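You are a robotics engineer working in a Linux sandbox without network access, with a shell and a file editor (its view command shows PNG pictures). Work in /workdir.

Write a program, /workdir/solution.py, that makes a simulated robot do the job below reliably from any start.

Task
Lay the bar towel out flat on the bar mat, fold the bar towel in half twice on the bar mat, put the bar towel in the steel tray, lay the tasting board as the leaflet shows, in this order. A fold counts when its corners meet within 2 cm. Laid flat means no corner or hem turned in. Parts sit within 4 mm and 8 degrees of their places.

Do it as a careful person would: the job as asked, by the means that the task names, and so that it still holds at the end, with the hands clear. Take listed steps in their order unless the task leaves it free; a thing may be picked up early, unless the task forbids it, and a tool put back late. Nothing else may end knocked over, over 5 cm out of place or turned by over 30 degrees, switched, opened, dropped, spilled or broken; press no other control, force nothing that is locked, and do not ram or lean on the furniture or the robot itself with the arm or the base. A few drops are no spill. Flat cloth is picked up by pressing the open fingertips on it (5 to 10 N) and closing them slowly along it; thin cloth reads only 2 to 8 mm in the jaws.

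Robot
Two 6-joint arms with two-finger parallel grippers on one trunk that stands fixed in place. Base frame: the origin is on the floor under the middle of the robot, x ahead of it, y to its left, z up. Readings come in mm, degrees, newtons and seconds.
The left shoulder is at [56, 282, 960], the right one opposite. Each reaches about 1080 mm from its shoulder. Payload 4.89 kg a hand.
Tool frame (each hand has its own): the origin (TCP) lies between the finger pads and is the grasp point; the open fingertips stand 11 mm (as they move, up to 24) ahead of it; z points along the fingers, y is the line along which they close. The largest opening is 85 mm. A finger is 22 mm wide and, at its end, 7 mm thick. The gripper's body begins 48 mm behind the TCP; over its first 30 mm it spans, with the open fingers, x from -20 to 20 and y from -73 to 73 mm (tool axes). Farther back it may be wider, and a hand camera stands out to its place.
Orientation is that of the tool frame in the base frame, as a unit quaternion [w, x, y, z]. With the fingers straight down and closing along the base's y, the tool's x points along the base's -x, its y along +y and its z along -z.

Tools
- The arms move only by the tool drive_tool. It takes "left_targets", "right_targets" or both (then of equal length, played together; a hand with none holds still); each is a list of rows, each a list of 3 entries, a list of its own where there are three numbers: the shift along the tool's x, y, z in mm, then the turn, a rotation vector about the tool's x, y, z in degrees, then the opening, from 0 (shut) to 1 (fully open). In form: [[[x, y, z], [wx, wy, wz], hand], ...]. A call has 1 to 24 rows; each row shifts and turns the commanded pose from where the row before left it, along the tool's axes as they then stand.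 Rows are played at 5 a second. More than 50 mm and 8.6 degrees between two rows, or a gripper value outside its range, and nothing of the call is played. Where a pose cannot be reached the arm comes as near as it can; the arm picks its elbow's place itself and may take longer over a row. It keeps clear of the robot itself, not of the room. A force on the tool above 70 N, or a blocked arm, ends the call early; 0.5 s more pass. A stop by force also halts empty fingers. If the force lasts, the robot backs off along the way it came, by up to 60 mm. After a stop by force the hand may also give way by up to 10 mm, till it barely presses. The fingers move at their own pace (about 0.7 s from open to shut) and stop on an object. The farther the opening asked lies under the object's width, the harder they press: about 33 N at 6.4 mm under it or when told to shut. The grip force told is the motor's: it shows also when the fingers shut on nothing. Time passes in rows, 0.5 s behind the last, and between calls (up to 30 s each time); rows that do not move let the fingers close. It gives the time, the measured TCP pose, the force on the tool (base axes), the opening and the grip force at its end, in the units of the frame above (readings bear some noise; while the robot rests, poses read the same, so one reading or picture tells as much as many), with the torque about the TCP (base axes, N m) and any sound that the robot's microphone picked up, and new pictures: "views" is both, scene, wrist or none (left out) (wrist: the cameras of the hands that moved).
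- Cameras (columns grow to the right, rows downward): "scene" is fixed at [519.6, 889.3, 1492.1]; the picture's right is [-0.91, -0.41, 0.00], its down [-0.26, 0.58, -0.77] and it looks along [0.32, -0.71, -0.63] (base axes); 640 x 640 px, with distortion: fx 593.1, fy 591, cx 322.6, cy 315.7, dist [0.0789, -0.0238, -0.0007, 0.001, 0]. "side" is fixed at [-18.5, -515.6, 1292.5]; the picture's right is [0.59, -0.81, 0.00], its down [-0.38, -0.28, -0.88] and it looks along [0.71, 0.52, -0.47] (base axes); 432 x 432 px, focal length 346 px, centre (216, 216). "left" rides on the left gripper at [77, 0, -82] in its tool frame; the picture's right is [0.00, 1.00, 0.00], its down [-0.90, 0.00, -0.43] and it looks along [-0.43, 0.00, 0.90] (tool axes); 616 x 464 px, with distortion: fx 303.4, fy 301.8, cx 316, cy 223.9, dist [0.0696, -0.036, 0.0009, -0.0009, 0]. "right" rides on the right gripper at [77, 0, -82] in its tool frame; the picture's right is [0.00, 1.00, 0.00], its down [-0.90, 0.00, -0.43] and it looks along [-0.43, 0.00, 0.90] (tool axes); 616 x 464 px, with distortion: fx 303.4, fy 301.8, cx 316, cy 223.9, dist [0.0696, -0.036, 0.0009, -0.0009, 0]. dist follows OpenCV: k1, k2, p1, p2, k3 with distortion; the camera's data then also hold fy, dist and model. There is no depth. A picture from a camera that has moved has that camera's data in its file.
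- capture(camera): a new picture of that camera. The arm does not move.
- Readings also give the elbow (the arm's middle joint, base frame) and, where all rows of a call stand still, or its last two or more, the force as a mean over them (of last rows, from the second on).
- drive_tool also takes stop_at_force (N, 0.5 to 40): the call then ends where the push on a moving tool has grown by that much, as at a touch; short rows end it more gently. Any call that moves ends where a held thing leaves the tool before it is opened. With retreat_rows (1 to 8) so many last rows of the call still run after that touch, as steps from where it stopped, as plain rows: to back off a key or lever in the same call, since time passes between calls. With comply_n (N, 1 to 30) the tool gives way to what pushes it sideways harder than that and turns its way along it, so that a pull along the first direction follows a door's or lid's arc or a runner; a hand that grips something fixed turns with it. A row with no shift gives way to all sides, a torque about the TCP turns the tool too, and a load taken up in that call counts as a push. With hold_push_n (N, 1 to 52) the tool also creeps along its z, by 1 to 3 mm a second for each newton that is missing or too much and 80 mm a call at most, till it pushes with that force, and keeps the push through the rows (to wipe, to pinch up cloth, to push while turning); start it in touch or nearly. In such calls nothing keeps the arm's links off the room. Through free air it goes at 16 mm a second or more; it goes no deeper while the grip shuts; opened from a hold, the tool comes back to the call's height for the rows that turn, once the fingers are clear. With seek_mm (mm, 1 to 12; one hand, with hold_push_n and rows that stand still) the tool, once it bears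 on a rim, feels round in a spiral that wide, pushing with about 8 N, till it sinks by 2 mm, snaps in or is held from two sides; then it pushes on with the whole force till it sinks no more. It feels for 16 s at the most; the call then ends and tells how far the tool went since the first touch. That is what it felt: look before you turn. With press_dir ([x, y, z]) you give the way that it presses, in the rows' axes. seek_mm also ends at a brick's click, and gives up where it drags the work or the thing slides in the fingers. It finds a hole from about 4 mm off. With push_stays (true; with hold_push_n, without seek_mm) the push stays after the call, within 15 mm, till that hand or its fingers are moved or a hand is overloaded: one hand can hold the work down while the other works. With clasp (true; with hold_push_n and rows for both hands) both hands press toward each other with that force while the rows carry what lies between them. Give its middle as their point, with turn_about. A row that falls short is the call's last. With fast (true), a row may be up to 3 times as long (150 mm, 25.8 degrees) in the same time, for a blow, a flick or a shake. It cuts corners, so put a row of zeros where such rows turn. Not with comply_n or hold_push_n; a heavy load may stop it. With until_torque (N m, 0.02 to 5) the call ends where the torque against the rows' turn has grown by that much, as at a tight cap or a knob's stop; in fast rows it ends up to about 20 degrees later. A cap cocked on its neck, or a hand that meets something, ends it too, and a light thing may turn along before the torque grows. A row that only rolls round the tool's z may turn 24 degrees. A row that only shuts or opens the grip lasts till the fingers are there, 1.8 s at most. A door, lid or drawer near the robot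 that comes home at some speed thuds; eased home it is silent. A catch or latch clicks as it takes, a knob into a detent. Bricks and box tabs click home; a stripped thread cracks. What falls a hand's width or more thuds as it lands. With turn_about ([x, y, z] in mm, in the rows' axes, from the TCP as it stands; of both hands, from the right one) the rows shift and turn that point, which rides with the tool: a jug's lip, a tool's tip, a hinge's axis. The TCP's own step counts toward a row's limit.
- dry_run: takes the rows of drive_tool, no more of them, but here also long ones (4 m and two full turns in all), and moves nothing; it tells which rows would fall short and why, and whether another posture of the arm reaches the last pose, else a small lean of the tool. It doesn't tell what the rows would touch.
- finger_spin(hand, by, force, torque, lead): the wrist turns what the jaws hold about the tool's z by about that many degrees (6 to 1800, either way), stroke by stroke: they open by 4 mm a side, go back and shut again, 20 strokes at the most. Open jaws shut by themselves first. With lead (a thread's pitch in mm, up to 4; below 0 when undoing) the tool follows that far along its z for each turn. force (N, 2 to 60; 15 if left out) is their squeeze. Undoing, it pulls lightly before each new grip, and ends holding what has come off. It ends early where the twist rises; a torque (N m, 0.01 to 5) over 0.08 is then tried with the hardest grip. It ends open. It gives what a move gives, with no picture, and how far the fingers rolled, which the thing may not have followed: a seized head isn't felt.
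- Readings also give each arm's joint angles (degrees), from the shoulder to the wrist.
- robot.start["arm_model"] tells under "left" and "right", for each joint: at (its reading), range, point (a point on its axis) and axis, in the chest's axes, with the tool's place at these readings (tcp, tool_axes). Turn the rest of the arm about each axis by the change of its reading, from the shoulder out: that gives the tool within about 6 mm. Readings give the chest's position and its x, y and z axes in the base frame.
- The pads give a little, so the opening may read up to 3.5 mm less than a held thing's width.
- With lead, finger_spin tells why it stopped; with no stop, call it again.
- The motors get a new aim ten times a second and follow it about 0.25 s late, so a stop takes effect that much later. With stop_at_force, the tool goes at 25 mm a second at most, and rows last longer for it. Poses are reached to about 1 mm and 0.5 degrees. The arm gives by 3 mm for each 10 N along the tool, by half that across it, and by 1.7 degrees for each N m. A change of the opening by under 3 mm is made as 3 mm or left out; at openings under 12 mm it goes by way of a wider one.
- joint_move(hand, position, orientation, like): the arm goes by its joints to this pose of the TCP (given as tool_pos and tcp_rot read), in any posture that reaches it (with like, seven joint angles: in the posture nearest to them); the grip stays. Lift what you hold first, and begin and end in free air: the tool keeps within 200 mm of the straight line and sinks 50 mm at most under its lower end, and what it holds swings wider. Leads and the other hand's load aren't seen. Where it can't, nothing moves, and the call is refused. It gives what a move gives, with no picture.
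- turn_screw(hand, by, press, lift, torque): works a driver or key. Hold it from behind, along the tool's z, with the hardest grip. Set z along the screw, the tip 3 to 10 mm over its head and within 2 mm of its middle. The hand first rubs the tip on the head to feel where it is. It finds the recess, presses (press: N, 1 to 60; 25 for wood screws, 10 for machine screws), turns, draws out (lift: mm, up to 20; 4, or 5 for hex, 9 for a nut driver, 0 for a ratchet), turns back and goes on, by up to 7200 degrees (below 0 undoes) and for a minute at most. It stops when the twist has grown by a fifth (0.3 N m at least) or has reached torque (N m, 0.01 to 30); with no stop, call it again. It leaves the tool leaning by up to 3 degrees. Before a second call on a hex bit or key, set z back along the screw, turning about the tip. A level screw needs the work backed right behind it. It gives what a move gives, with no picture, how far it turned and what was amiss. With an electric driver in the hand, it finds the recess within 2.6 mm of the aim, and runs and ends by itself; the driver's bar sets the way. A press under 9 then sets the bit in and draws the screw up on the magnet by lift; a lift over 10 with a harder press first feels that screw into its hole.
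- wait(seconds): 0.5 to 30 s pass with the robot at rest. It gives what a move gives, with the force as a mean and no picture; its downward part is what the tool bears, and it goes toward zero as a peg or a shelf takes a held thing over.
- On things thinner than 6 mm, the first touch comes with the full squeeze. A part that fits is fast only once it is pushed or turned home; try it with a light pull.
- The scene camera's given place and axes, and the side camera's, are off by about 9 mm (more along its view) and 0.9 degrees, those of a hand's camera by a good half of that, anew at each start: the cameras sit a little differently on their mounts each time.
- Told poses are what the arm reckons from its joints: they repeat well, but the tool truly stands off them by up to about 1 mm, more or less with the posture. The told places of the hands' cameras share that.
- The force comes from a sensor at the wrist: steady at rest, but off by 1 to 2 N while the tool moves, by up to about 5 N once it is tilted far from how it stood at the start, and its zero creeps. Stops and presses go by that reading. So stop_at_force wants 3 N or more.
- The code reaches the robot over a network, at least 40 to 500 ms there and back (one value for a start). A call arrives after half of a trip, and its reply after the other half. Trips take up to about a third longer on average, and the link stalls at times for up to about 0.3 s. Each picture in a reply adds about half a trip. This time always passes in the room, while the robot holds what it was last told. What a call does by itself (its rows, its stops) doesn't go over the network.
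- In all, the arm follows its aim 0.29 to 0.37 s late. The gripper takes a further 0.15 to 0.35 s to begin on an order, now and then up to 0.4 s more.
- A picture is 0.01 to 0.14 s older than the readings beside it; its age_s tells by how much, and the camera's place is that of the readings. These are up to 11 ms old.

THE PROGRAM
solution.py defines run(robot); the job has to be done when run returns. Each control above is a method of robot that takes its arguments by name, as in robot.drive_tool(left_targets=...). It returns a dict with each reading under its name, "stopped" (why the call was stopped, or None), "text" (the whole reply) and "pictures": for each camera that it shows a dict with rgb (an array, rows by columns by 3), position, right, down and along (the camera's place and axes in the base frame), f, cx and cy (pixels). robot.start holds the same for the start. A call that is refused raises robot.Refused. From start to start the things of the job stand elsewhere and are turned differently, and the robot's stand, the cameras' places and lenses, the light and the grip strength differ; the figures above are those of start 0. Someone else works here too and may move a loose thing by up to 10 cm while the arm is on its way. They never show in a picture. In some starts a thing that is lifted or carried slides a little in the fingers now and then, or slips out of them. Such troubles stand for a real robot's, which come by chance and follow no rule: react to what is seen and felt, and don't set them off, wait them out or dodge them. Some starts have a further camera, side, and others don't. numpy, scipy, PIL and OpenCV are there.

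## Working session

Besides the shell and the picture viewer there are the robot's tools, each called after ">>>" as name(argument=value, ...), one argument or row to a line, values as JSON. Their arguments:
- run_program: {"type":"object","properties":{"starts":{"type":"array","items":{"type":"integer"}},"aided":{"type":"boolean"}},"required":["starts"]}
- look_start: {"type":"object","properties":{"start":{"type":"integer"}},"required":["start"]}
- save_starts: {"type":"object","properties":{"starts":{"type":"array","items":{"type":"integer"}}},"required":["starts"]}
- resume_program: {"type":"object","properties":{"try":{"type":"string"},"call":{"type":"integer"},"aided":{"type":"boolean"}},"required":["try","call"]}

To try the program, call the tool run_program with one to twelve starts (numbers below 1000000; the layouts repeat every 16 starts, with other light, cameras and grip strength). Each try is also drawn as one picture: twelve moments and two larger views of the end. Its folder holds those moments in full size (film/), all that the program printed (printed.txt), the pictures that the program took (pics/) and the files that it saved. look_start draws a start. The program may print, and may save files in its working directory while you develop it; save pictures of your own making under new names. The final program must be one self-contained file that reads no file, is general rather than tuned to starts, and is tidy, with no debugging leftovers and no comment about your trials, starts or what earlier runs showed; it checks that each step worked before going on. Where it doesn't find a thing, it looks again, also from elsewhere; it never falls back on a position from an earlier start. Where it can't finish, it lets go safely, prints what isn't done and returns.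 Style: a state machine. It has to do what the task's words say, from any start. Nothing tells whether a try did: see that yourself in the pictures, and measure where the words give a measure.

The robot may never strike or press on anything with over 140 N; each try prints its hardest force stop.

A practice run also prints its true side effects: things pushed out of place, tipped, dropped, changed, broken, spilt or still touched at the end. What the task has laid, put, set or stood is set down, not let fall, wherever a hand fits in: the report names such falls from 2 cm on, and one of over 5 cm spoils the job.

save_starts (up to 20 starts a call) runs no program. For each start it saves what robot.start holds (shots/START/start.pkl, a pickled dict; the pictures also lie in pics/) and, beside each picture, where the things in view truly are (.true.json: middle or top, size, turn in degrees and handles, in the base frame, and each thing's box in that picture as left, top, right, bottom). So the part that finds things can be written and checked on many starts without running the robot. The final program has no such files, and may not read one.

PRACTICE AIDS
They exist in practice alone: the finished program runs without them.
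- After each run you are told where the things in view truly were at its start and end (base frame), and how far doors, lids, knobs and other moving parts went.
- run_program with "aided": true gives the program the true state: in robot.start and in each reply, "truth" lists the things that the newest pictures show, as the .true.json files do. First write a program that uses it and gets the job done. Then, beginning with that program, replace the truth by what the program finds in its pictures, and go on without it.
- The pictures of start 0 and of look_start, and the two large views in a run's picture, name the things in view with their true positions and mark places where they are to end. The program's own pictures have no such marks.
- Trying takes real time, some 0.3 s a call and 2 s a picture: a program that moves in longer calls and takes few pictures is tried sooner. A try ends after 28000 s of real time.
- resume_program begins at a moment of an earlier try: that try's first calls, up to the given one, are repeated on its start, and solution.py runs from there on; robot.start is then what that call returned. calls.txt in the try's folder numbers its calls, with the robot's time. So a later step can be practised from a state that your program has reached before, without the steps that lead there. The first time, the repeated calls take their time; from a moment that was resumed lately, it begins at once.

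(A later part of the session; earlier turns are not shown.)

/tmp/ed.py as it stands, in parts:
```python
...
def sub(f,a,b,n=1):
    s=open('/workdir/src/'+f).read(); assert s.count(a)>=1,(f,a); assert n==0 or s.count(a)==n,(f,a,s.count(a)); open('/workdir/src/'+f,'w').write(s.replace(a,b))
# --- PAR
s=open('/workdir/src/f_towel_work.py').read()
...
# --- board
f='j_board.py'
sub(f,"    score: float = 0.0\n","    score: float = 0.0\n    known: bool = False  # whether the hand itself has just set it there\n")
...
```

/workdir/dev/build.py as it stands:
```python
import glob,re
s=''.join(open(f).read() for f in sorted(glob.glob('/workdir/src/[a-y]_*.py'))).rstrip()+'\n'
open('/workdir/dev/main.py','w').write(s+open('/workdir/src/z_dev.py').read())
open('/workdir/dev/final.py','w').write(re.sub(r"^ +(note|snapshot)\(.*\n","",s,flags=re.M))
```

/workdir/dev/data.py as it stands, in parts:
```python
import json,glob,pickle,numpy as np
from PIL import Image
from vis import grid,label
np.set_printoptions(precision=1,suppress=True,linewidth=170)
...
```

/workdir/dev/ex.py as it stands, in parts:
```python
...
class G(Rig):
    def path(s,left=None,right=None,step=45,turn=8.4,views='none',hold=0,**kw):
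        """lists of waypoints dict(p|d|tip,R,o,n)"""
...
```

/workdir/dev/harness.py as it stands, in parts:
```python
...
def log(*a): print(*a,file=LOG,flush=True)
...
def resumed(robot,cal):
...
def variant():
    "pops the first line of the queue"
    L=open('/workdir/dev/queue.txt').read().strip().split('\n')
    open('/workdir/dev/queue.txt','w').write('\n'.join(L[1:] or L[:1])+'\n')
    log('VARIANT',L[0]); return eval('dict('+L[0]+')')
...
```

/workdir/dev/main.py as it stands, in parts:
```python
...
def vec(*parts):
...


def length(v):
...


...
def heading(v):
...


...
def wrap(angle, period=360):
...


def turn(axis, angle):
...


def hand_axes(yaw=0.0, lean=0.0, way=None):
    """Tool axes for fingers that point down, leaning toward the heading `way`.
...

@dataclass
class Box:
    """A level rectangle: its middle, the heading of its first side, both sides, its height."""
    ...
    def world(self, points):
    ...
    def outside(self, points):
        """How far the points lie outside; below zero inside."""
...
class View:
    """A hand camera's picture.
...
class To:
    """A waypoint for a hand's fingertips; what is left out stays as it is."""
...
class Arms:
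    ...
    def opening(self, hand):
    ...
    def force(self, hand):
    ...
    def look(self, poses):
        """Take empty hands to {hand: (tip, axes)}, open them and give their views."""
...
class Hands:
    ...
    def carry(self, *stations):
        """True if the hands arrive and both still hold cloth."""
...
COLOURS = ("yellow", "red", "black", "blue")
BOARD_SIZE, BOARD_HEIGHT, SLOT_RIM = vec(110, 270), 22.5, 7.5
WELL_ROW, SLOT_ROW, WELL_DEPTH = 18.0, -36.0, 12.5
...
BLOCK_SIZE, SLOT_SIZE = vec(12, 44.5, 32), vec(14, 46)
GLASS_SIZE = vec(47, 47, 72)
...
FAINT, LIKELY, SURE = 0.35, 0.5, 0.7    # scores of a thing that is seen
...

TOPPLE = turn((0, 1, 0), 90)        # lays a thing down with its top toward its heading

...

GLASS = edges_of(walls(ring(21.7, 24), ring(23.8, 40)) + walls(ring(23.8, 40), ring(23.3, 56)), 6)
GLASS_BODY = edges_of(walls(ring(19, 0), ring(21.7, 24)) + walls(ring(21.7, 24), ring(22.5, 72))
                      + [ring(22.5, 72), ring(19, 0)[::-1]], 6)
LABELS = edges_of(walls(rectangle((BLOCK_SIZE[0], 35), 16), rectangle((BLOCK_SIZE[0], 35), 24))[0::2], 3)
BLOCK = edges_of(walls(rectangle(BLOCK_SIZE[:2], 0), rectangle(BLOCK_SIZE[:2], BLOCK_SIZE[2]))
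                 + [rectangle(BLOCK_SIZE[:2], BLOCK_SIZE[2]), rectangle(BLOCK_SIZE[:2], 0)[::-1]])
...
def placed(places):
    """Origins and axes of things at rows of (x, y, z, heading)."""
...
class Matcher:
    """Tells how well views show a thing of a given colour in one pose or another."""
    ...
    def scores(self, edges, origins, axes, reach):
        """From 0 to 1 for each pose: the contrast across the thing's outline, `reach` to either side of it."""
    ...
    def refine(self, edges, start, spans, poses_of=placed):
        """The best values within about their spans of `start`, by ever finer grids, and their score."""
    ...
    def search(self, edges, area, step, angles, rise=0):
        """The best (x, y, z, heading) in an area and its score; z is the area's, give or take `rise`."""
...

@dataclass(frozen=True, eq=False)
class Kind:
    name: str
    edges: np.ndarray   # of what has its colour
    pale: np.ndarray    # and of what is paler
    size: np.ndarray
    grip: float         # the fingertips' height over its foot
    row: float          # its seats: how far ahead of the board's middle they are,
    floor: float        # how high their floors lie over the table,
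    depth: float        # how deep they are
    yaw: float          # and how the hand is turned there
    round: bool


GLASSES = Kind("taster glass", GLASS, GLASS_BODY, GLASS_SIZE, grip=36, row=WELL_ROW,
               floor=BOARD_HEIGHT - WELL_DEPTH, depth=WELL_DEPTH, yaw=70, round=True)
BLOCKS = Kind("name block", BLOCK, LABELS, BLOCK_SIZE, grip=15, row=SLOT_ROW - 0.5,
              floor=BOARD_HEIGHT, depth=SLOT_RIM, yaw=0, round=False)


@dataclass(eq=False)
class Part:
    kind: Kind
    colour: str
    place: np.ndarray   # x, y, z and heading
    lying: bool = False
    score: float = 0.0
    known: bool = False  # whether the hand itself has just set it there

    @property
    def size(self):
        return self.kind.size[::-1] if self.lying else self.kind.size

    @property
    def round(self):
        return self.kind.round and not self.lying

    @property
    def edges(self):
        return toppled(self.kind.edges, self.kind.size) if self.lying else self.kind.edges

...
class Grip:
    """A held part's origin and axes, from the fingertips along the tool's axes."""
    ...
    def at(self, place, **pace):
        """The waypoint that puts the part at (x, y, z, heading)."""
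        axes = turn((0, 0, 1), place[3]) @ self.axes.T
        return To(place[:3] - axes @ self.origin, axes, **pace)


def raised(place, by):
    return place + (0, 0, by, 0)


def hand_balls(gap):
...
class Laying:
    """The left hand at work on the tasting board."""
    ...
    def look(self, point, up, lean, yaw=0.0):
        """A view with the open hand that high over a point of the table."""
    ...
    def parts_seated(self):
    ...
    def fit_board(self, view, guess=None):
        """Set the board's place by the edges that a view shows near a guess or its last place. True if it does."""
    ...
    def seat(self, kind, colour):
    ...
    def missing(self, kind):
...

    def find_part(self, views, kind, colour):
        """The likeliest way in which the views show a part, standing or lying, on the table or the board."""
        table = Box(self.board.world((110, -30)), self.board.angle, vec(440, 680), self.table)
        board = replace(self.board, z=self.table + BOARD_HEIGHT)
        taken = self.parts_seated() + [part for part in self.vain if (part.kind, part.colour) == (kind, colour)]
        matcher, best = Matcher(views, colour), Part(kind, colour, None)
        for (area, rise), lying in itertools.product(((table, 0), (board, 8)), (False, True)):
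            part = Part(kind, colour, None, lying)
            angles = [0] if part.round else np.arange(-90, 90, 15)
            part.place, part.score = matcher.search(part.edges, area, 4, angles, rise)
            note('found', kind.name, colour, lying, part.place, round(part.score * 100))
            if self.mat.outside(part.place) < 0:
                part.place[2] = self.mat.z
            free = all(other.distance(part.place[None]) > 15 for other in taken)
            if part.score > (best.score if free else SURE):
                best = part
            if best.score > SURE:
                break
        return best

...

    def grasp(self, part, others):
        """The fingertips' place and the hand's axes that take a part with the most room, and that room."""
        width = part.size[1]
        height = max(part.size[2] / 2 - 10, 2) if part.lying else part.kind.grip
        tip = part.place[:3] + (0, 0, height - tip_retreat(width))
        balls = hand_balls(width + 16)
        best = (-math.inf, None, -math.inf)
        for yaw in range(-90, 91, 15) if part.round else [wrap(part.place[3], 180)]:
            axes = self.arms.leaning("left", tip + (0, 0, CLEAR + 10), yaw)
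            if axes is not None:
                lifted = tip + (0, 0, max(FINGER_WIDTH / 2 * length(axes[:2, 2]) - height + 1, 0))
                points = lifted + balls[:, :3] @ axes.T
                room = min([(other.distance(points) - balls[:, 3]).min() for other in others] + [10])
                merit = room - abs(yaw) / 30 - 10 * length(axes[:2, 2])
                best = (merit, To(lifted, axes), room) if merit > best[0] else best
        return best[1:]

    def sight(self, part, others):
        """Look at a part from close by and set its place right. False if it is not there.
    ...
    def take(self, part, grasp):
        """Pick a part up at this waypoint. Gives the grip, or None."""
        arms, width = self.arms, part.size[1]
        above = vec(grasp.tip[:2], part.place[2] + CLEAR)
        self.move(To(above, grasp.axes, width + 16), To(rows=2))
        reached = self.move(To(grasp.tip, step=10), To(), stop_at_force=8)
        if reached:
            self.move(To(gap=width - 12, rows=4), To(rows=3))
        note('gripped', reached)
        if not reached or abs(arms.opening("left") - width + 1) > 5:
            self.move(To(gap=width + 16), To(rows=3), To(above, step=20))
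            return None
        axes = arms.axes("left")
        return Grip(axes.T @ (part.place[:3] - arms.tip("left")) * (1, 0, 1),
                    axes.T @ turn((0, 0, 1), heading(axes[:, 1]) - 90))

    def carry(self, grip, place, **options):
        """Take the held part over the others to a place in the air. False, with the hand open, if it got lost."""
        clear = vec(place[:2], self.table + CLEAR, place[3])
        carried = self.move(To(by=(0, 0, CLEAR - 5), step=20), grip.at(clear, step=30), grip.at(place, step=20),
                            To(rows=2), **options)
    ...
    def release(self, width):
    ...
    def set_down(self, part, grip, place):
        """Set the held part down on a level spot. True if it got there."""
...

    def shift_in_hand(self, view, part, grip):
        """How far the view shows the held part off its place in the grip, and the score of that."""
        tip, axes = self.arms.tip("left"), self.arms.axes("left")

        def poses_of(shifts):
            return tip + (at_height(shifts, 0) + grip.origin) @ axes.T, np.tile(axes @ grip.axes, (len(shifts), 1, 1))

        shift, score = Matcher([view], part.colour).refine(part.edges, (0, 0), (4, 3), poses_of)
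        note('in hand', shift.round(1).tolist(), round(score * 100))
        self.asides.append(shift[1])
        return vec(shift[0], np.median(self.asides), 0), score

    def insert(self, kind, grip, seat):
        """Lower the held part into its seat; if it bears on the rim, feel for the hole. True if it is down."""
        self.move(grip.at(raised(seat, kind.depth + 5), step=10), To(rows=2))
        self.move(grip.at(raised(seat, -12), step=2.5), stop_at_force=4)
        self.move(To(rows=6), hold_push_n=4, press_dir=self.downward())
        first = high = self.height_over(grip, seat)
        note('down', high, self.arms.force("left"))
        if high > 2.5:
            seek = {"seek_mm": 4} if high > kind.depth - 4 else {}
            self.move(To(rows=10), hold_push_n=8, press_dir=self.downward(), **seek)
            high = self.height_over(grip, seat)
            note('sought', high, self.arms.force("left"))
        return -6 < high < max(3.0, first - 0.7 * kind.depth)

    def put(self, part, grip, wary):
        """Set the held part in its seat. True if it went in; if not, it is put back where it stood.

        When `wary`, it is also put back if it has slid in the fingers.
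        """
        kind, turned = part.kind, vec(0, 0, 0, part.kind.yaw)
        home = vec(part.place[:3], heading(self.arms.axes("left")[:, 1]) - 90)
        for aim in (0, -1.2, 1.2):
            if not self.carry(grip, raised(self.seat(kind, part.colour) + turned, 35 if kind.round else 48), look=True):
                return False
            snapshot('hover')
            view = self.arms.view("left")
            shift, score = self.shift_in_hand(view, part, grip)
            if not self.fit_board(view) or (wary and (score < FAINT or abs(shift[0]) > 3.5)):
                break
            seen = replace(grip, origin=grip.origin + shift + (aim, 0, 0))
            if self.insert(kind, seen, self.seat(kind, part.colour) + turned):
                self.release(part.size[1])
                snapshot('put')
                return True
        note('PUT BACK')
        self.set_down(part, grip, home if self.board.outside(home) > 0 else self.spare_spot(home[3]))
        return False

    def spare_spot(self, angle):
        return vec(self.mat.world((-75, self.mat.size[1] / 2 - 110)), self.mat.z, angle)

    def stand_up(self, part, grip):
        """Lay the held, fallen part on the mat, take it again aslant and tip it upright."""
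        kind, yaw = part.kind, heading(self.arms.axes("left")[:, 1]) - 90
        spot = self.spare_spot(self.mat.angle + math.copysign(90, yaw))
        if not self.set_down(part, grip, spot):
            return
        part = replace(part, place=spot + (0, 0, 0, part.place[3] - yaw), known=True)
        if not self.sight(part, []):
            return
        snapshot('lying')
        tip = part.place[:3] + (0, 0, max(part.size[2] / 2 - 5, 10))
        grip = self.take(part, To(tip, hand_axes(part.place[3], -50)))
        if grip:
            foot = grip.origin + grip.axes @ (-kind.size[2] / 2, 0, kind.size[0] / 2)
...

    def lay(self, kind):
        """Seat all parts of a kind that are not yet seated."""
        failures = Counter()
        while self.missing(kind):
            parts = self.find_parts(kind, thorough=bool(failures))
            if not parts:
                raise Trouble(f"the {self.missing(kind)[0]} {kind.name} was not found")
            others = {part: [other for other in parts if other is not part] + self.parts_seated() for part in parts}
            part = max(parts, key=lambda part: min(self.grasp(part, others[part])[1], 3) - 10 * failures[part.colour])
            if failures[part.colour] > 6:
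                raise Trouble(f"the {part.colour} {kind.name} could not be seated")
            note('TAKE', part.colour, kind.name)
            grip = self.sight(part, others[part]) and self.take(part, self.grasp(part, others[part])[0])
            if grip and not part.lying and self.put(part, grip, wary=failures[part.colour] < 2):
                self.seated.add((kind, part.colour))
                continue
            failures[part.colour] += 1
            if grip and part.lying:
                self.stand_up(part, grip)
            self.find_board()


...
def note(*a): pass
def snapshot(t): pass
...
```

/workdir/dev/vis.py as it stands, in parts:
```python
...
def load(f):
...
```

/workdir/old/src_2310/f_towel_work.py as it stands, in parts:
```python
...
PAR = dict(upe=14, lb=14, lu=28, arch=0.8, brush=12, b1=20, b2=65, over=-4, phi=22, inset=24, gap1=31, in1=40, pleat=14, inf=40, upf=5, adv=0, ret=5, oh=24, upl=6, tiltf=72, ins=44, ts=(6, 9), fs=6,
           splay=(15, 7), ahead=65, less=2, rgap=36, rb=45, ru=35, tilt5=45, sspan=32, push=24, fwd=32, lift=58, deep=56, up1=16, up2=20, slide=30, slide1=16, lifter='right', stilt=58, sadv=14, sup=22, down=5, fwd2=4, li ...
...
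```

```bash
cd /workdir; grep FINAL runs/072_start182/log.txt; ls runs/072_start182/pics/*_left.png | xargs -n1 basename | tr '\n' ' '; python3 dev/mont.py -c 3 -s 0.8 runs/072_start182/pics/{147,148,149,150}_left.png $(ls runs/072_start182/pics/*_left.png | awk -F/ '$NF>"060" && $NF<"085"' | head -5); sed -n 47,56p runs/072_start182/spy.txt | cut -c1-200;  sed -n 62,68p runs/072_start182/spy.txt | cut -c1-200
```

```text
FINAL yellow taster glass ([723.0, 467.0, 786.0], -11.0, 0)
FINAL yellow name block ([859.0, 356.0, 756.0], -107.0, 0)
FINAL red taster glass ([723.0, 401.0, 786.0], -16.0, 0)
FINAL red name block ([848.0, 233.0, 756.0], -87.0, 0)
FINAL black taster glass ([723.0, 335.0, 786.0], -66.0, 0)
FINAL black name block ([822.0, 529.0, 756.0], -113.0, 0)
FINAL blue taster glass ([872.0, 407.0, 778.0], -105.0, 52)
FINAL blue name block ([808.0, 378.0, 756.0], -90.0, 0)
FINAL tasting board ([704.0, 367.0, 755.0], -91.0, 0)
000_left.png 001_left.png 002_left.png 003_left.png 005_left.png 016_left.png 023_left.png 024_left.png 026_left.png 027_left.png 028_left.png 029_left.png 031_left.png 036_left.png 043_left.png 044_left.png 046_left.png 047_left.png 053_left.png 060_left.png 061_left.png 062_left.png 063_left.png 069_left.png 076_left.png 082_left.png 084_left.png 085_left.png 086_left.png 091_left.png 093_left.png 095_left.png 096_left.png 097_left.png 098_left.png 099_left.png 101_left.png 102_left.png 103_left.png 104_left.png 106_left.png 107_left.png 112_left.png 118_left.png 124_left.png 125_left.png 126_left.png 127_left.png 128_left.png 129_left.png 130_left.png 132_left.png 133_left.png 134_left.png 135_left.png 136_left.png 141_left.png 147_left.png 148_left.png 149_left.png 150_left.png 151_left.png 152_left.png 153_left.png 155_left.png 156_left.png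 157_left.png 158_left.png 49 115.1 drive_tool l [923. 246. 795.] o63.3 g0 f[-0.  0. -0.] r [ 601. -339. 1098.] o0.0 g25 f[-0. -0. -0.] 
50 117.6 drive_tool l [923. 246. 795.] o45.8 g32 f[-1. -0. -0.] r [ 601. -339. 1098.] o0.0 g25 f[-0. -0. -0.] 
51 122.1 drive_tool l [723. 340. 842.] o45.8 g33 f[-1.  0.  5.] r [ 601. -339. 1098.] o0.0 g25 f[ 0. -0. -0.] 
52 123.7 drive_tool l [725. 340. 829.] o45.1 g30 f[-5. -1. 20.] r [ 600. -339. 1098.] o0.0 g25 f[0. 0. 0.] 
53 124.9 drive_tool l [725. 341. 827.] o44.8 g29 f[ 0.  0. -2.] r [ 601. -339. 1098.] o0.0 g25 f[ 0.  0. -0.] stopped in row 3 (left hand): the force on the tool changed by as much as was asked; the c
54 126.8 drive_tool l [725. 341. 816.] o44.8 g29 f[-0. -0. -1.] r [ 601. -339. 1098.] o0.0 g26 f[ 0. -0.  0.] 
55 144.1 drive_tool l [722. 341. 813.] o44.8 g28 f[-3. -5.  9.] r [ 600. -339. 1098.] o0.0 g25 f[-0. -0.  0.] 
56 146.9 drive_tool l [724. 341. 836.] o44.8 g28 f[-0. -0. -1.] r [ 601. -339. 1098.] o0.0 g26 f[-0. -0. -0.] 
57 151.7 drive_tool l [923. 245. 815.] o44.8 g28 f[-1.  0. -1.] r [ 601. -339. 1098.] o0.0 g25 f[ 0. -0. -0.] 
58 153.8 drive_tool l [923. 246. 800.] o44.8 g28 f[-0. -0. -0.] r [ 601. -339. 1098.] o0.0 g25 f[ 0.  0. -0.] stopped in row 7 (left hand): the force on the tool changed by as much as was asked; the c
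64 165.8 drive_tool l [859. 444. 858.] o85.0 g0 f[-0.  0. -0.] r [ 601. -340. 1098.] o0.0 g26 f[ 0.  0. -0.] 
65 167.1 drive_tool l [883. 446. 859.] o63.3 g0 f[ 0.  0. -1.] r [ 601. -339. 1098.] o0.0 g25 f[ 0. -0. -0.] 
66 170.5 drive_tool l [883. 446. 796.] o63.3 g0 f[-1.  0. -1.] r [ 601. -339. 1098.] o0.0 g25 f[ 0. -1.  0.] 
67 173.4 drive_tool l [884. 446. 796.] o45.5 g32 f[-0.  0. -1.] r [ 601. -339. 1098.] o0.0 g25 f[ 0. -0. -0.] 
68 175.2 drive_tool l [878. 439. 885.] o34.6 g0 f[ 0.  0. -0.] r [ 601. -339. 1098.] o0.0 g26 f[ 0. -0.  0.] stopped in row 6 (left hand): the held thing left the tool; the commanded pose is now the m
69 178.9 drive_tool l [878. 439. 970.] o72.1 g0 f[ 0.  0. -1.] r [ 601. -339. 1098.] o0.0 g25 f[ 0. -0. -0.] 
70 180.8 drive_tool l [714. 371. 914.] o82.9 g0 f[-0.  0. -1.] r [ 601. -339. 1098.] o0.0 g25 f[-0. -0.  0.] 
```

View /workdir/view/m.png

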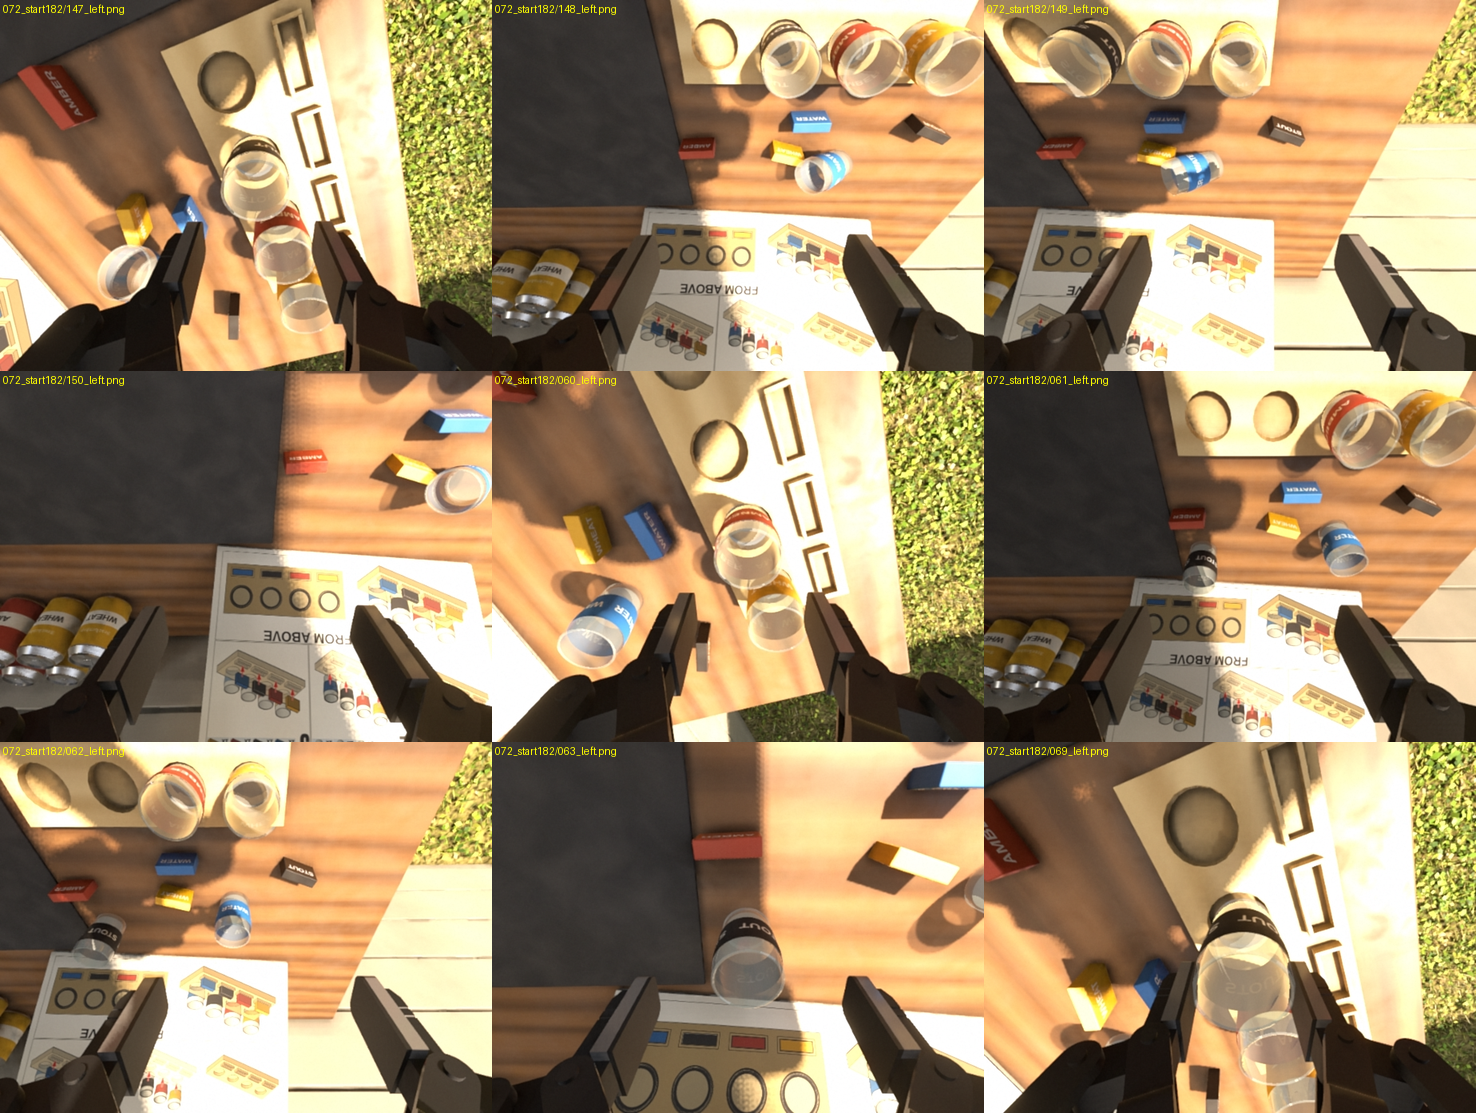

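```bash
cd /workdir; cp solution.py dev/boardtest.py; cat > solution.py <<'E'
import sys
sys.path.insert(0,'/workdir/dev')
from harness import *
def run(robot):
    spy,arms,mat=resumed(robot,'/workdir/runs/072_start190/cal.pkl'); w=Laying(arms,mat); w.order=COLOURS
    def tr(t):
        spy.capture(camera='left'); o=spy.truth['black name block']; log(t,o['centre'],o['yaw'],o['tilt'],'tip',arms.tip('left').round(1).tolist(),arms.force('left'),arms.opening('left')); return o
    mv=w.move
    def move(*a,**k):
        r=mv(*a,**k); tr(f'  move {r} {list(k)}'); return r
    w.move=move
    for hd in (-90,90):
        o=tr('START')
        part=Part(BLOCKS,'black',vec(o['centre'][:2],mat.z,hd),True); kind=BLOCKS
        tip = part.place[:3] + (0, 0, max(part.size[2] / 2 - 5, 10))
        grip = w.take(part, To(tip, hand_axes(part.place[3], -50)))
        foot = grip.origin + grip.axes @ (-kind.size[2] / 2, 0, kind.size[0] / 2)
        w.set_down(replace(part, lying=False), Grip(foot, grip.axes @ TOPPLE), part.place)
        if tr('END')['tilt']<45: break
E
```

```text
(no output)
```

>>> resume_program(
  try="072_start190",
  call=161,
  aided=true,
)

```text
start 190: the program crashed; ended at 426 s after 23 calls; force stops 0; side effects: none; picture: runs/073_start190/film.png
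truly, at the start (base frame, mm): bar towel middle [945.0, -341.0, 761.0], its own corners [[885.0, -362.0, 741.0], [950.0, -431.0, 759.0], [985.0, -422.0, 744.0], [872.0, -274.0, 741.0]], 20% lying open; bar mat top [800.0, -10.0, 744.0], turned -90.0 degrees; towel tray top [725.0, -375.0, 744.0], turned -90.0 degrees; yellow taster glass middle [914.0, 320.0, 776.0], turned -91.0 degrees; yellow name block middle [810.0, 396.0, 756.0], turned -79.0 degrees; red taster glass middle [912.0, 545.0, 776.0], turned -81.0 degrees; red name block middle [857.0, 290.0, 756.0], turned -104.0 degrees; black taster glass middle [921.0, 257.0, 776.0], turned -91.0 degrees; black name block middle [795.0, 516.0, 756.0], turned -79.0 degrees; blue taster glass middle [911.0, 400.0, 776.0], turned -94.0 degrees; blue name block middle [808.0, 289.0, 756.0], turned -110.0 degrees; tasting board middle [705.0, 370.0, 755.0], turned -90.0 degrees; steel tray middle [725.0, -375.0, 751.0], turned -90.0 degrees
truly, at the end (base frame, mm): bar towel middle [945.0, -341.0, 761.0], its own corners [[885.0, -362.0, 741.0], [950.0, -431.0, 759.0], [985.0, -422.0, 744.0], [872.0, -274.0, 741.0]], 20% lying open; bar mat top [800.0, -10.0, 744.0], turned -90.0 degrees; towel tray top [725.0, -375.0, 744.0], turned -90.0 degrees; yellow taster glass middle [723.0, 469.0, 786.0], turned -30.0 degrees; yellow name block middle [668.0, 470.0, 778.0], turned -90.0 degrees; red taster glass middle [723.0, 403.0, 786.0], turned -10.0 degrees; red name block middle [669.0, 403.0, 778.0], turned -90.0 degrees; black taster glass middle [723.0, 338.0, 786.0], turned -20.0 degrees; black name block middle [726.0, 121.0, 750.0], turned -180.0 degrees; blue taster glass middle [723.0, 272.0, 786.0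], turned -23.0 degrees; blue name block middle [669.0, 271.0, 778.0], turned -90.0 degrees; tasting board middle [705.0, 370.0, 755.0], turned -90.0 degrees; steel tray middle [725.0, -375.0, 751.0], turned -90.0 degrees; leaflet middle [1097.0, 377.0, 873.0], turned -79.0 degrees
Traceback (most recent call last):
  File "solution.py", line 17, in run
    foot = grip.origin + grip.axes @ (-kind.size[2] / 2, 0, kind.size[0] / 2)
           ^^^^^^^^^^^
AttributeError: 'NoneType' object has no attribute 'origin'
```

```bash
cd /workdir; cut -c1-200 runs/073_start190/log.txt; python3 dev/mont.py -c 4 -s 0.6 $(ls runs/073_start190/pics/*_left.png | tail -12 | head -8)
```

```text
START [726.0, 96.0, 750.0] -180.0 90 tip [726.1, 120.3, 838.7] [ 0. -0. -0.] 85.3
  move True [] [726.0, 96.0, 750.0] -180.0 90 tip [726.0, 96.0, 838.1] [ 1.  1. -3.] 60.8
  move True ['stop_at_force'] [726.0, 96.0, 750.0] -180.0 90 tip [725.8, 96.2, 754.0] [ 1.  1. -2.] 60.8
  move True [] [726.0, 96.0, 751.0] -180.0 90 tip [725.7, 96.1, 754.2] [ 1.  1. -2.] 44.8
404s #7 gripped True o 44.8 0.0
  move True [] [726.0, 98.0, 782.0] -180.0 2 tip [726.3, 101.6, 781.9] [-0. -1. 13.] 44.8
  move False ['stop_at_force'] [726.0, 98.0, 780.0] -180.0 3 tip [726.4, 102.3, 780.7] [-0. -2.  3.] 44.8
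  move True ['hold_push_n', 'press_dir'] [726.0, 98.0, 780.0] -180.0 3 tip [726.5, 102.3, 780.8] [-0. -1.  3.] 44.8
  move True [] [726.0, 121.0, 750.0] -180.0 90 tip [726.5, 102.2, 865.8] [-0. -1.  1.] 51.6
END [726.0, 121.0, 750.0] -180.0 90 tip [726.5, 102.2, 865.8] [-0. -1.  1.] 51.6
START [726.0, 121.0, 750.0] -180.0 90 tip [726.5, 102.2, 865.8] [-0. -1.  1.] 51.6
  move True [] [726.0, 121.0, 750.0] -180.0 90 tip [725.4, 121.4, 838.4] [-1. -2.  3.] 60.8
  move False ['stop_at_force'] [726.0, 121.0, 750.0] -180.0 90 tip [726.4, 121.1, 780.7] [-1. -2.  4.] 60.8
424s #21 gripped False o 60.8 0.0
  move True [] [726.0, 121.0, 750.0] -180.0 90 tip [725.6, 121.7, 838.7] [-0. -1.  2.] 60.8
```

View /workdir/view/m.png

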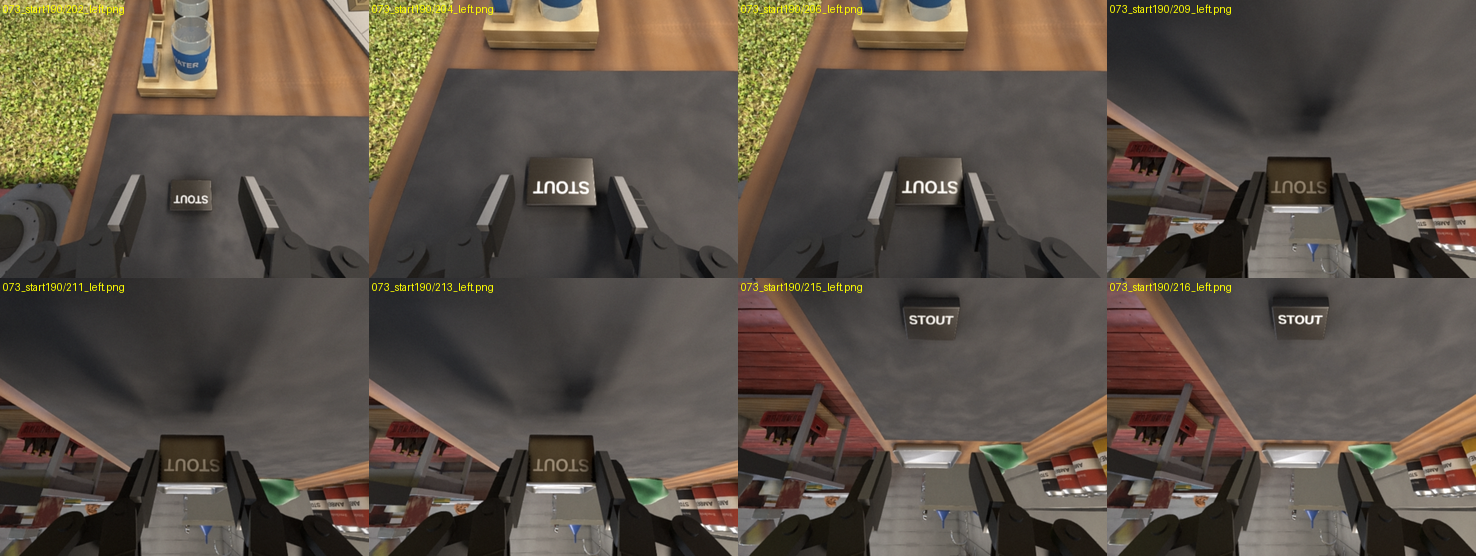

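```bash
cd /workdir; grep -h -E "true red|SLIP|left the tool|FINAL|DROPPED" runs/072_start183/log.txt | cut -c1-150; echo; sed -n '/DROPPED 0.96/,$p' runs/072_start189/log.txt | grep -v found | cut -c1-170 | head -24; grep -n "o60.8\|o60\.[0-9]" runs/072_start189/spy.txt | tail -5 | cut -c1-220
```

```text
DROPPED 0.75 ([718.0, 422.0, 784.0], -46.0, 88)
   true red taster glass ([868.0, 527.0, 776.0], -96.0, 0)
93s #37 SLIP o 45.0 0.0
   true red taster glass ([803.0, 323.0, 776.0], 125.0, 180)
   true red taster glass ([806.0, 323.0, 781.0], 133.0, 162)
   true red taster glass ([807.0, 320.0, 781.0], 133.0, 162)
   true red taster glass ([806.0, 321.0, 781.0], 133.0, 163)
   true red taster glass ([807.0, 321.0, 781.0], 133.0, 163)
FINAL yellow taster glass ([712.0, 478.0, 786.0], 86.0, 0)
FINAL yellow name block ([801.0, 428.0, 756.0], -76.0, 0)
FINAL red taster glass ([806.0, 321.0, 781.0], 133.0, 163)
FINAL red name block ([838.0, 231.0, 756.0], -115.0, 0)
FINAL black taster glass ([716.0, 345.0, 786.0], -28.0, 0)
FINAL black name block ([796.0, 486.0, 756.0], -89.0, 0)
FINAL blue taster glass ([718.0, 279.0, 786.0], -48.0, 0)
FINAL blue name block ([858.0, 310.0, 746.0], -78.0, 90)
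FINAL tasting board ([696.0, 377.0, 755.0], -88.0, 0)

DROPPED 0.96 ([606.0, 275.0, 746.0], -91.0, 90)
313s #119 board [705.6, 371.6, 739.8, -0.0] 105 o 85.1 0.0
333s #127 TAKE black name block o 85.1 0.0
336s #128 close black [938. 447. 740.   8.] 98 o 85.1 0.0
   true black name block ([937.0, 446.0, 746.0], -83.0, 90)
346s #131 gripped True o 44.8 0.0
   !! 132 stopped in row 21 (left hand): the held thing left the tool; the commanded pose is now the measured one
350s #132 SLIP o 32.8 0.0
357s #134 board [705.1, 371.3, 739.8, 0.0] 105 o 84.8 0.0
381s #142 TAKE blue name block o 84.8 0.0
383s #143 close blue [602. 276. 740.  -2.] 69 o 84.8 0.0
   true blue name block ([606.0, 275.0, 746.0], -91.0, 90)
392s #146 gripped True o 32.8 0.0
398s #148 board [705.4, 371.4, 739.8, 0.0] 105 o 85.1 0.0
422s #156 TAKE blue name block o 85.1 0.0
424s #157 close blue [602. 272. 740.  -2.] 73 o 85.1 0.0
   true blue name block ([606.0, 271.0, 746.0], -92.0, 90)
433s #160 gripped True o 32.3 0.0
438s #162 board [705.3, 371.6, 739.8, 0.0] 105 o 84.8 0.0
462s #170 TAKE blue name block o 84.8 0.0
464s #171 close blue [602. 272. 740.  -2.] 70 o 84.8 0.0
   true blue name block ([606.0, 271.0, 746.0], -92.0, 90)
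473s #174 gripped True o 32.0 0.0
478s #176 board [705.4, 371.6, 739.8, 0.0] 105 o 85.1 0.0
214:220 605.7 drive_tool l [602. 276. 859.] o60.5 g0 f[ 0.  0. -0.] r [ 601. -338. 1099.] o0.0 g25 f[-0.  0.  0.] 
215:221 610.1 drive_tool l [602. 276. 775.] o60.5 g0 f[1. 0. 0.] r [ 601. -338. 1099.] o0.0 g25 f[-0.  0.  0.] 
217:223 616.2 drive_tool l [602. 276. 858.] o60.8 g0 f[ 1.  0. -0.] r [ 601. -338. 1098.] o0.0 g26 f[-0.  0.  0.] 
238:244 675.4 drive_tool l [603. 272. 858.] o60.8 g0 f[ 0.  0. -0.] r [ 601. -338. 1099.] o0.0 g25 f[-0.  0.  1.] 
239:245 679.9 drive_tool l [602. 274. 775.] o60.8 g0 f[ 1. -0.  0.] r [ 601. -338. 1099.] o0.0 g25 f[-0.  0.  1.] 
```

```bash
cd /workdir; cat > /tmp/ed3.py <<'E'
exec(open('/tmp/ed.py').read().split('# --- PAR')[0])
def swap(f,a,b,new):
    s=open('/workdir/src/'+f).read(); i=s.index(a); j=s.index(b,i); open('/workdir/src/'+f,'w').write(s[:i]+new+s[j:])
swap('i_things.py','TOPPLE = turn','GLASS = edges_of','')
f='j_board.py'
swap(f,'@dataclass(frozen=True, eq=False)','@dataclass\nclass Grip','''@dataclass(frozen=True, eq=False)
class Kind:
    name: str
    edges: np.ndarray   # of what has its colour
    pale: np.ndarray    # and of what is paler
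    size: np.ndarray
    round: bool
    grip: float         # the fingertips' height over its foot
    row: float          # its seats: how far ahead of the board's middle they are,
    floor: float        # how high their floors lie over the table,
    depth: float        # how deep they are
    yaw: float          # and how the hand is turned there


GLASSES = Kind("taster glass", GLASS, GLASS_BODY, GLASS_SIZE, round=True, grip=36, row=WELL_ROW,
               floor=BOARD_HEIGHT - WELL_DEPTH, depth=WELL_DEPTH, yaw=70)
BLOCKS = Kind("name block", BLOCK, LABELS, BLOCK_SIZE, round=False, grip=15, row=SLOT_ROW - 0.5,
              floor=BOARD_HEIGHT, depth=SLOT_RIM, yaw=0)
UPRIGHT, LEANING, LYING, INVERTED = 0, 55, 90, 180


@dataclass(eq=False)
class Part:
    kind: Kind
    colour: str
    place: np.ndarray       # the spot under its middle, and its heading
    tilt: int = UPRIGHT     # how far it is tipped toward its heading
    score: float = 0.0
    known: bool = False     # whether the hand itself has just set it there

    @property
    def size(self):
        return np.abs(turn((0, 1, 0), self.tilt)) @ self.kind.size

    @property
    def fallen(self):
        return self.tilt in (LEANING, LYING)

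    @property
    def round(self):
        return self.kind.round and not self.fallen

    @property
    def edges(self):
        return self.tipped(self.kind.edges)

    def tipped(self, edges):
        axes = turn((0, 1, 0), self.tilt)
        edges = edges @ axes.T
        edges[:, 0] += ((0, 0, self.size[2]) - self.kind.size[2] * axes[:, 2]) / 2
        return edges

    def distance(self, points):
        """How far the points are from it."""
        local = Box(self.place[:2], self.place[3], self.size[:2]).local(points)
        if self.round:
            aside = np.linalg.norm(local, axis=1) - self.size[0] / 2
        else:
            aside = np.linalg.norm(np.maximum(np.abs(local) - self.size[:2] / 2, 0), axis=1)
        return np.hypot(np.maximum(aside, 0), np.maximum(points[:, 2] - self.place[2] - self.size[2], 0))

    def fit(self, view):
        """Set its place and score by a close view. If it lies, its heading becomes that of its top."""
        coloured, bright = Matcher([view], self.colour), Matcher([view], "bright")
        fits = [coloured.refine(self.edges, self.place + (0, 0, 0, flip), (8, 8, 0, 0 if self.round else 10))
                for flip in ((0, 90, 180, 270) if self.tilt == LYING else (0,))]
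        pale = self.tipped(self.kind.pale)
        self.place, self.score = max(fits, key=lambda fit: fit[1] + bright.scores(pale, *placed(fit[0][None]), 2.0)[0])


''')
sub(f,'''        return To(place[:3] - axes @ self.origin, axes, **pace)
''','''        return To(place[:3] - axes @ self.origin, axes, **pace)

    def tipping(self, part, tipped):
        """The same grip, for setting the part down with another tilt."""
        axes = self.axes @ turn((0, 1, 0), part.tilt - tipped.tilt)
        return Grip(self.origin + (part.size[2] * self.axes[:, 2] - tipped.size[2] * axes[:, 2]) / 2, axes)
''')
swap(f,'    def find_part(self','    def grasp(self','''    def find_part(self, views, kind, colour, tilts):
        """The likeliest way in which the views show a part, with one of these tilts, on the table or the board."""
        table = Box(self.board.world((110, -30)), self.board.angle, vec(440, 680), self.table)
        board = replace(self.board, z=self.table + BOARD_HEIGHT)
        taken = self.parts_seated() + [part for part in self.vain if (part.kind, part.colour) == (kind, colour)]
        matcher, best = Matcher(views, colour), Part(kind, colour, None)
        for tilt, area in itertools.product(tilts, (table, board)):
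            part = Part(kind, colour, None, tilt)
            angles = [0] if part.round else np.arange(-90, 270 if tilt == LEANING else 90, 15)
            part.place, part.score = matcher.search(part.edges, area, 4, angles, 8 * (area is board or tilt == LEANING))
            note('found', kind.name, colour, tilt, part.place, round(part.score * 100))
            part.score -= 0.06 * (tilt in (LEANING, INVERTED))
            if self.mat.outside(part.place) < 0:
                part.place[2] = self.mat.z
            free = all(other.distance(part.place[None]) > 15 for other in taken)
            if part.score > (best.score if free else SURE):
                best = part
            if best.score > SURE:
                break
        return best

    def find_parts(self, kind, thorough):
        """The parts of a kind that are not yet seated: one at least, or if `thorough` as many as can be seen."""
        parts = [self.set_aside.get(colour, Part(kind, colour, None)) for colour in self.missing(kind)]
        tilts = (UPRIGHT, LYING, LEANING, INVERTED)[:3 + kind.round if thorough else 2]
        for spots in (((50, -70), (50, 100)), ((130, -190), (130, 0)), ((130, 200), (-40, 200)),
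                      ((-60, -100), (-60, 60)), ((-20, -340), (20, -200))):
            views = [self.look(self.board.world(spot), 215, 18) for spot in spots]
            parts = [part if part.score > SURE else
                     max(part, self.find_part(views, kind, part.colour, tilts), key=lambda part: part.score)
                     for part in parts]
            if (all if thorough else any)(part.score > SURE for part in parts):
                break
        return [part for part in parts if part.score > LIKELY]

''')
sub(f,"height = max(part.size[2] / 2 - 10, 2) if part.lying else part.kind.grip","height = {LYING: max(part.size[2] / 2 - 10, 2), LEANING: part.size[2] / 2 - 4}.get(part.tilt, part.kind.grip)")
sub(f,'''        axes = arms.axes("left")
        return Grip(axes.T @ (part.place[:3] - arms.tip("left")) * (1, 0, 1),
                    axes.T @ turn((0, 0, 1), heading(axes[:, 1]) - 90))
''','''        axes = arms.axes("left")
        backward = part.fallen and abs(wrap(part.place[3] - self.yaw())) > 90
        return Grip(axes.T @ (part.place[:3] - arms.tip("left")) * (1, 0, 1),
                    axes.T @ turn((0, 0, 1), self.yaw() + 180 * backward))

    def yaw(self):
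        return wrap(heading(self.arms.axes("left")[:, 1]) - 90)
''')
swap(f,'    def shift_in_hand','    def insert','''    def shift_in_hand(self, view, part, grip):
        """How far the view shows the held part off its place in the grip, and the score of that."""
        tip, axes = self.arms.tip("left"), self.arms.axes("left")

        def poses_of(shifts):
            return tip + (shifts + grip.origin) @ axes.T, np.tile(axes @ grip.axes, (len(shifts), 1, 1))

        matcher = Matcher([view], part.colour)
        fits = [matcher.refine(part.edges, (0, 0, slide), (4, 3, 0), poses_of) for slide in (0, 8, 16, 24)]
        shift, score = max(fits, key=lambda fit: fit[1] + 0.1 * (fit[0][2] == 0))
        note('in hand', shift.round(1).tolist(), round(score * 100))
        self.asides.append(shift[1])
        return vec(shift[0], np.median(self.asides), shift[2]), score

''')
swap(f,'    def put(self','    def lay(self','''    def put(self, part, grip, wary):
        """Set the held part in its seat. True if it went in; if not, it is put back where it stood.

        When `wary`, it is also put back if it has slid in the fingers.
        """
        kind, turned = part.kind, vec(0, 0, 0, part.kind.yaw)
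        home = vec(part.place[:3], self.yaw())
        for aim in (0, -1.2, 1.2):
            if not self.carry(grip, raised(self.seat(kind, part.colour) + turned, 42 if kind.round else 48), look=True):
                return False
            snapshot('hover')
            view = self.arms.view("left")
            shift, score = self.shift_in_hand(view, part, grip)
            grip = replace(grip, origin=grip.origin + (0, 0, shift[2]))
            if not self.fit_board(view) or (wary and (score < FAINT or length(shift[::2]) > 3.5)):
                break
            seen = replace(grip, origin=grip.origin + (shift[0] + aim, shift[1], 0))
            if self.insert(kind, seen, self.seat(kind, part.colour) + turned):
                self.release(part.size[1])
                snapshot('put')
                return True
        note('PUT BACK')
        self.set_down(part, grip, home if self.board.outside(home) > 0 else self.spare_spot(home[3]))
        return False

    def spare_spot(self, angle):
        return vec(self.mat.world((-75, 40)), self.mat.z, angle)

    def set_right(self, part, grip):
        """Lay the held, upset part on the mat, take it again aslant and tip it a quarter turn toward upright."""
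        own_heading = heading(self.arms.axes("left") @ grip.axes[:, 0])
        spot = self.spare_spot(math.copysign(90, self.yaw()) + own_heading - self.yaw())
        laid = replace(part, place=spot, tilt=max(part.tilt, LYING), known=True)
        if not (self.set_down(laid, grip.tipping(part, laid), spot) and self.sight(laid, [])):
            return
        snapshot('lying')
        tip = laid.place[:3] + (0, 0, max(laid.size[2] / 2 - 5, 10))
        grip = self.take(laid, To(tip, hand_axes(laid.place[3], -50)))
        if grip:
            tipped = replace(laid, tilt=laid.tilt - 90)
            self.set_down(tipped, grip.tipping(laid, tipped), laid.place)
            snapshot('stood')

''')
sub(f,"if grip and not part.lying and self.put(","if grip and part.tilt == UPRIGHT and self.put(")
sub(f,'''            if grip and part.lying:
                self.stand_up(part, grip)''','''            if grip and part.tilt != UPRIGHT:
                self.set_right(part, grip)''')
E
python3 /tmp/ed3.py && python3 dev/build.py && grep -n "lying\b\|TOPPLE\|toppled" dev/final.py; cat > dev/t_tilt.py <<'E'
import sys,time; sys.path.insert(0,'/workdir/dev')
import main
from main import *; from data import *
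main.note=lambda *a: print('   ',*a)
class A: pass
def setup(d):
    mat,mounts,bal=pickle.load(open(d+'/cal.pkl','rb')); w=Laying(A(),mat); w.order=COLOURS; w.board=Box(vec(705,370),0,BOARD_SIZE,740)
    P=[(f,json.load(open(f[:-4]+'.json'))) for f in sorted(glob.glob(d+'/pics/*_left.png'))]
    return w,P,lambda f: View(pic(f),mounts['left'],bal['left'])
if __name__=='__main__':
  for d,kind,c,lo,hi in (('072_start182',GLASSES,'blue',93,103),('072_start183',GLASSES,'red',50,75),('072_start182',GLASSES,'black',24,30)):
    d='/workdir/runs/'+d; w,P,V=setup(d)
    P=[(f,p) for f,p in P if lo<=int(f[-12:-9])<=hi]
    idx=[i for i,(f,p) in enumerate(P[:-1]) if abs(p['position'][1]-300)<12 and abs(P[i+1][1]['position'][1]-470)<12]
    for i in idx[:1]:
        t=time.time(); print(d,c,P[i][0][-12:]); p=w.find_part([V(P[i][0]),V(P[i+1][0])],kind,c,(0,90,55,180)); print(p.tilt,p.place,p.score,time.time()-t)
E
python3 dev/t_tilt.py
```

```text
/workdir/runs/072_start182 blue 095_left.png
    found taster glass blue 0 [873.2 406.8 739.8   0. ] 32
    found taster glass blue 0 [757.  364.5 765.6   0. ] 15
    found taster glass blue 90 [792.6 377.9 739.8   4.7] 43
    found taster glass blue 90 [705.  370.  762.3   0. ] 0
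    found taster glass blue 55 [871.6 408.5 737.8 256.4] 75
    found taster glass blue 55 [761.1 374.4 766.8  23.9] 21
    found taster glass blue 180 [813.2 379.4 739.8   0. ] 35
    found taster glass blue 180 [754.2 369.5 777.1   0. ] 17
55 [871.6 408.5 737.8 256.4] 0.6949841478710321 3.063103675842285
/workdir/runs/072_start183 red 056_left.png
    found taster glass red 0 [798.6 324.5 739.5   0. ] 44
    found taster glass red 0 [757.9 332.6 765.3   0. ] 16
    found taster glass red 90 [819.  244.  739.5 -32.3] 43
    found taster glass red 90 [757.4 319.6 758.5 -73.1] 21
    found taster glass red 55 [825.2 240.2 725.5 -18.3] 44
    found taster glass red 55 [763.6 326.4 754.8   0.9] 23
    found taster glass red 180 [803.  322.6 739.5   0. ] 71
    found taster glass red 180 [755.5 334.  774.    0. ] 16
180 [803.  322.6 739.5   0. ] 0.6533286294435776 3.313314437866211
/workdir/runs/072_start182 black 028_left.png
    found taster glass black 0 [923.6 246.4 739.8   0. ] 75
0 [923.6 246.4 739.8   0. ] 0.7497535473206078 0.24012327194213867
```

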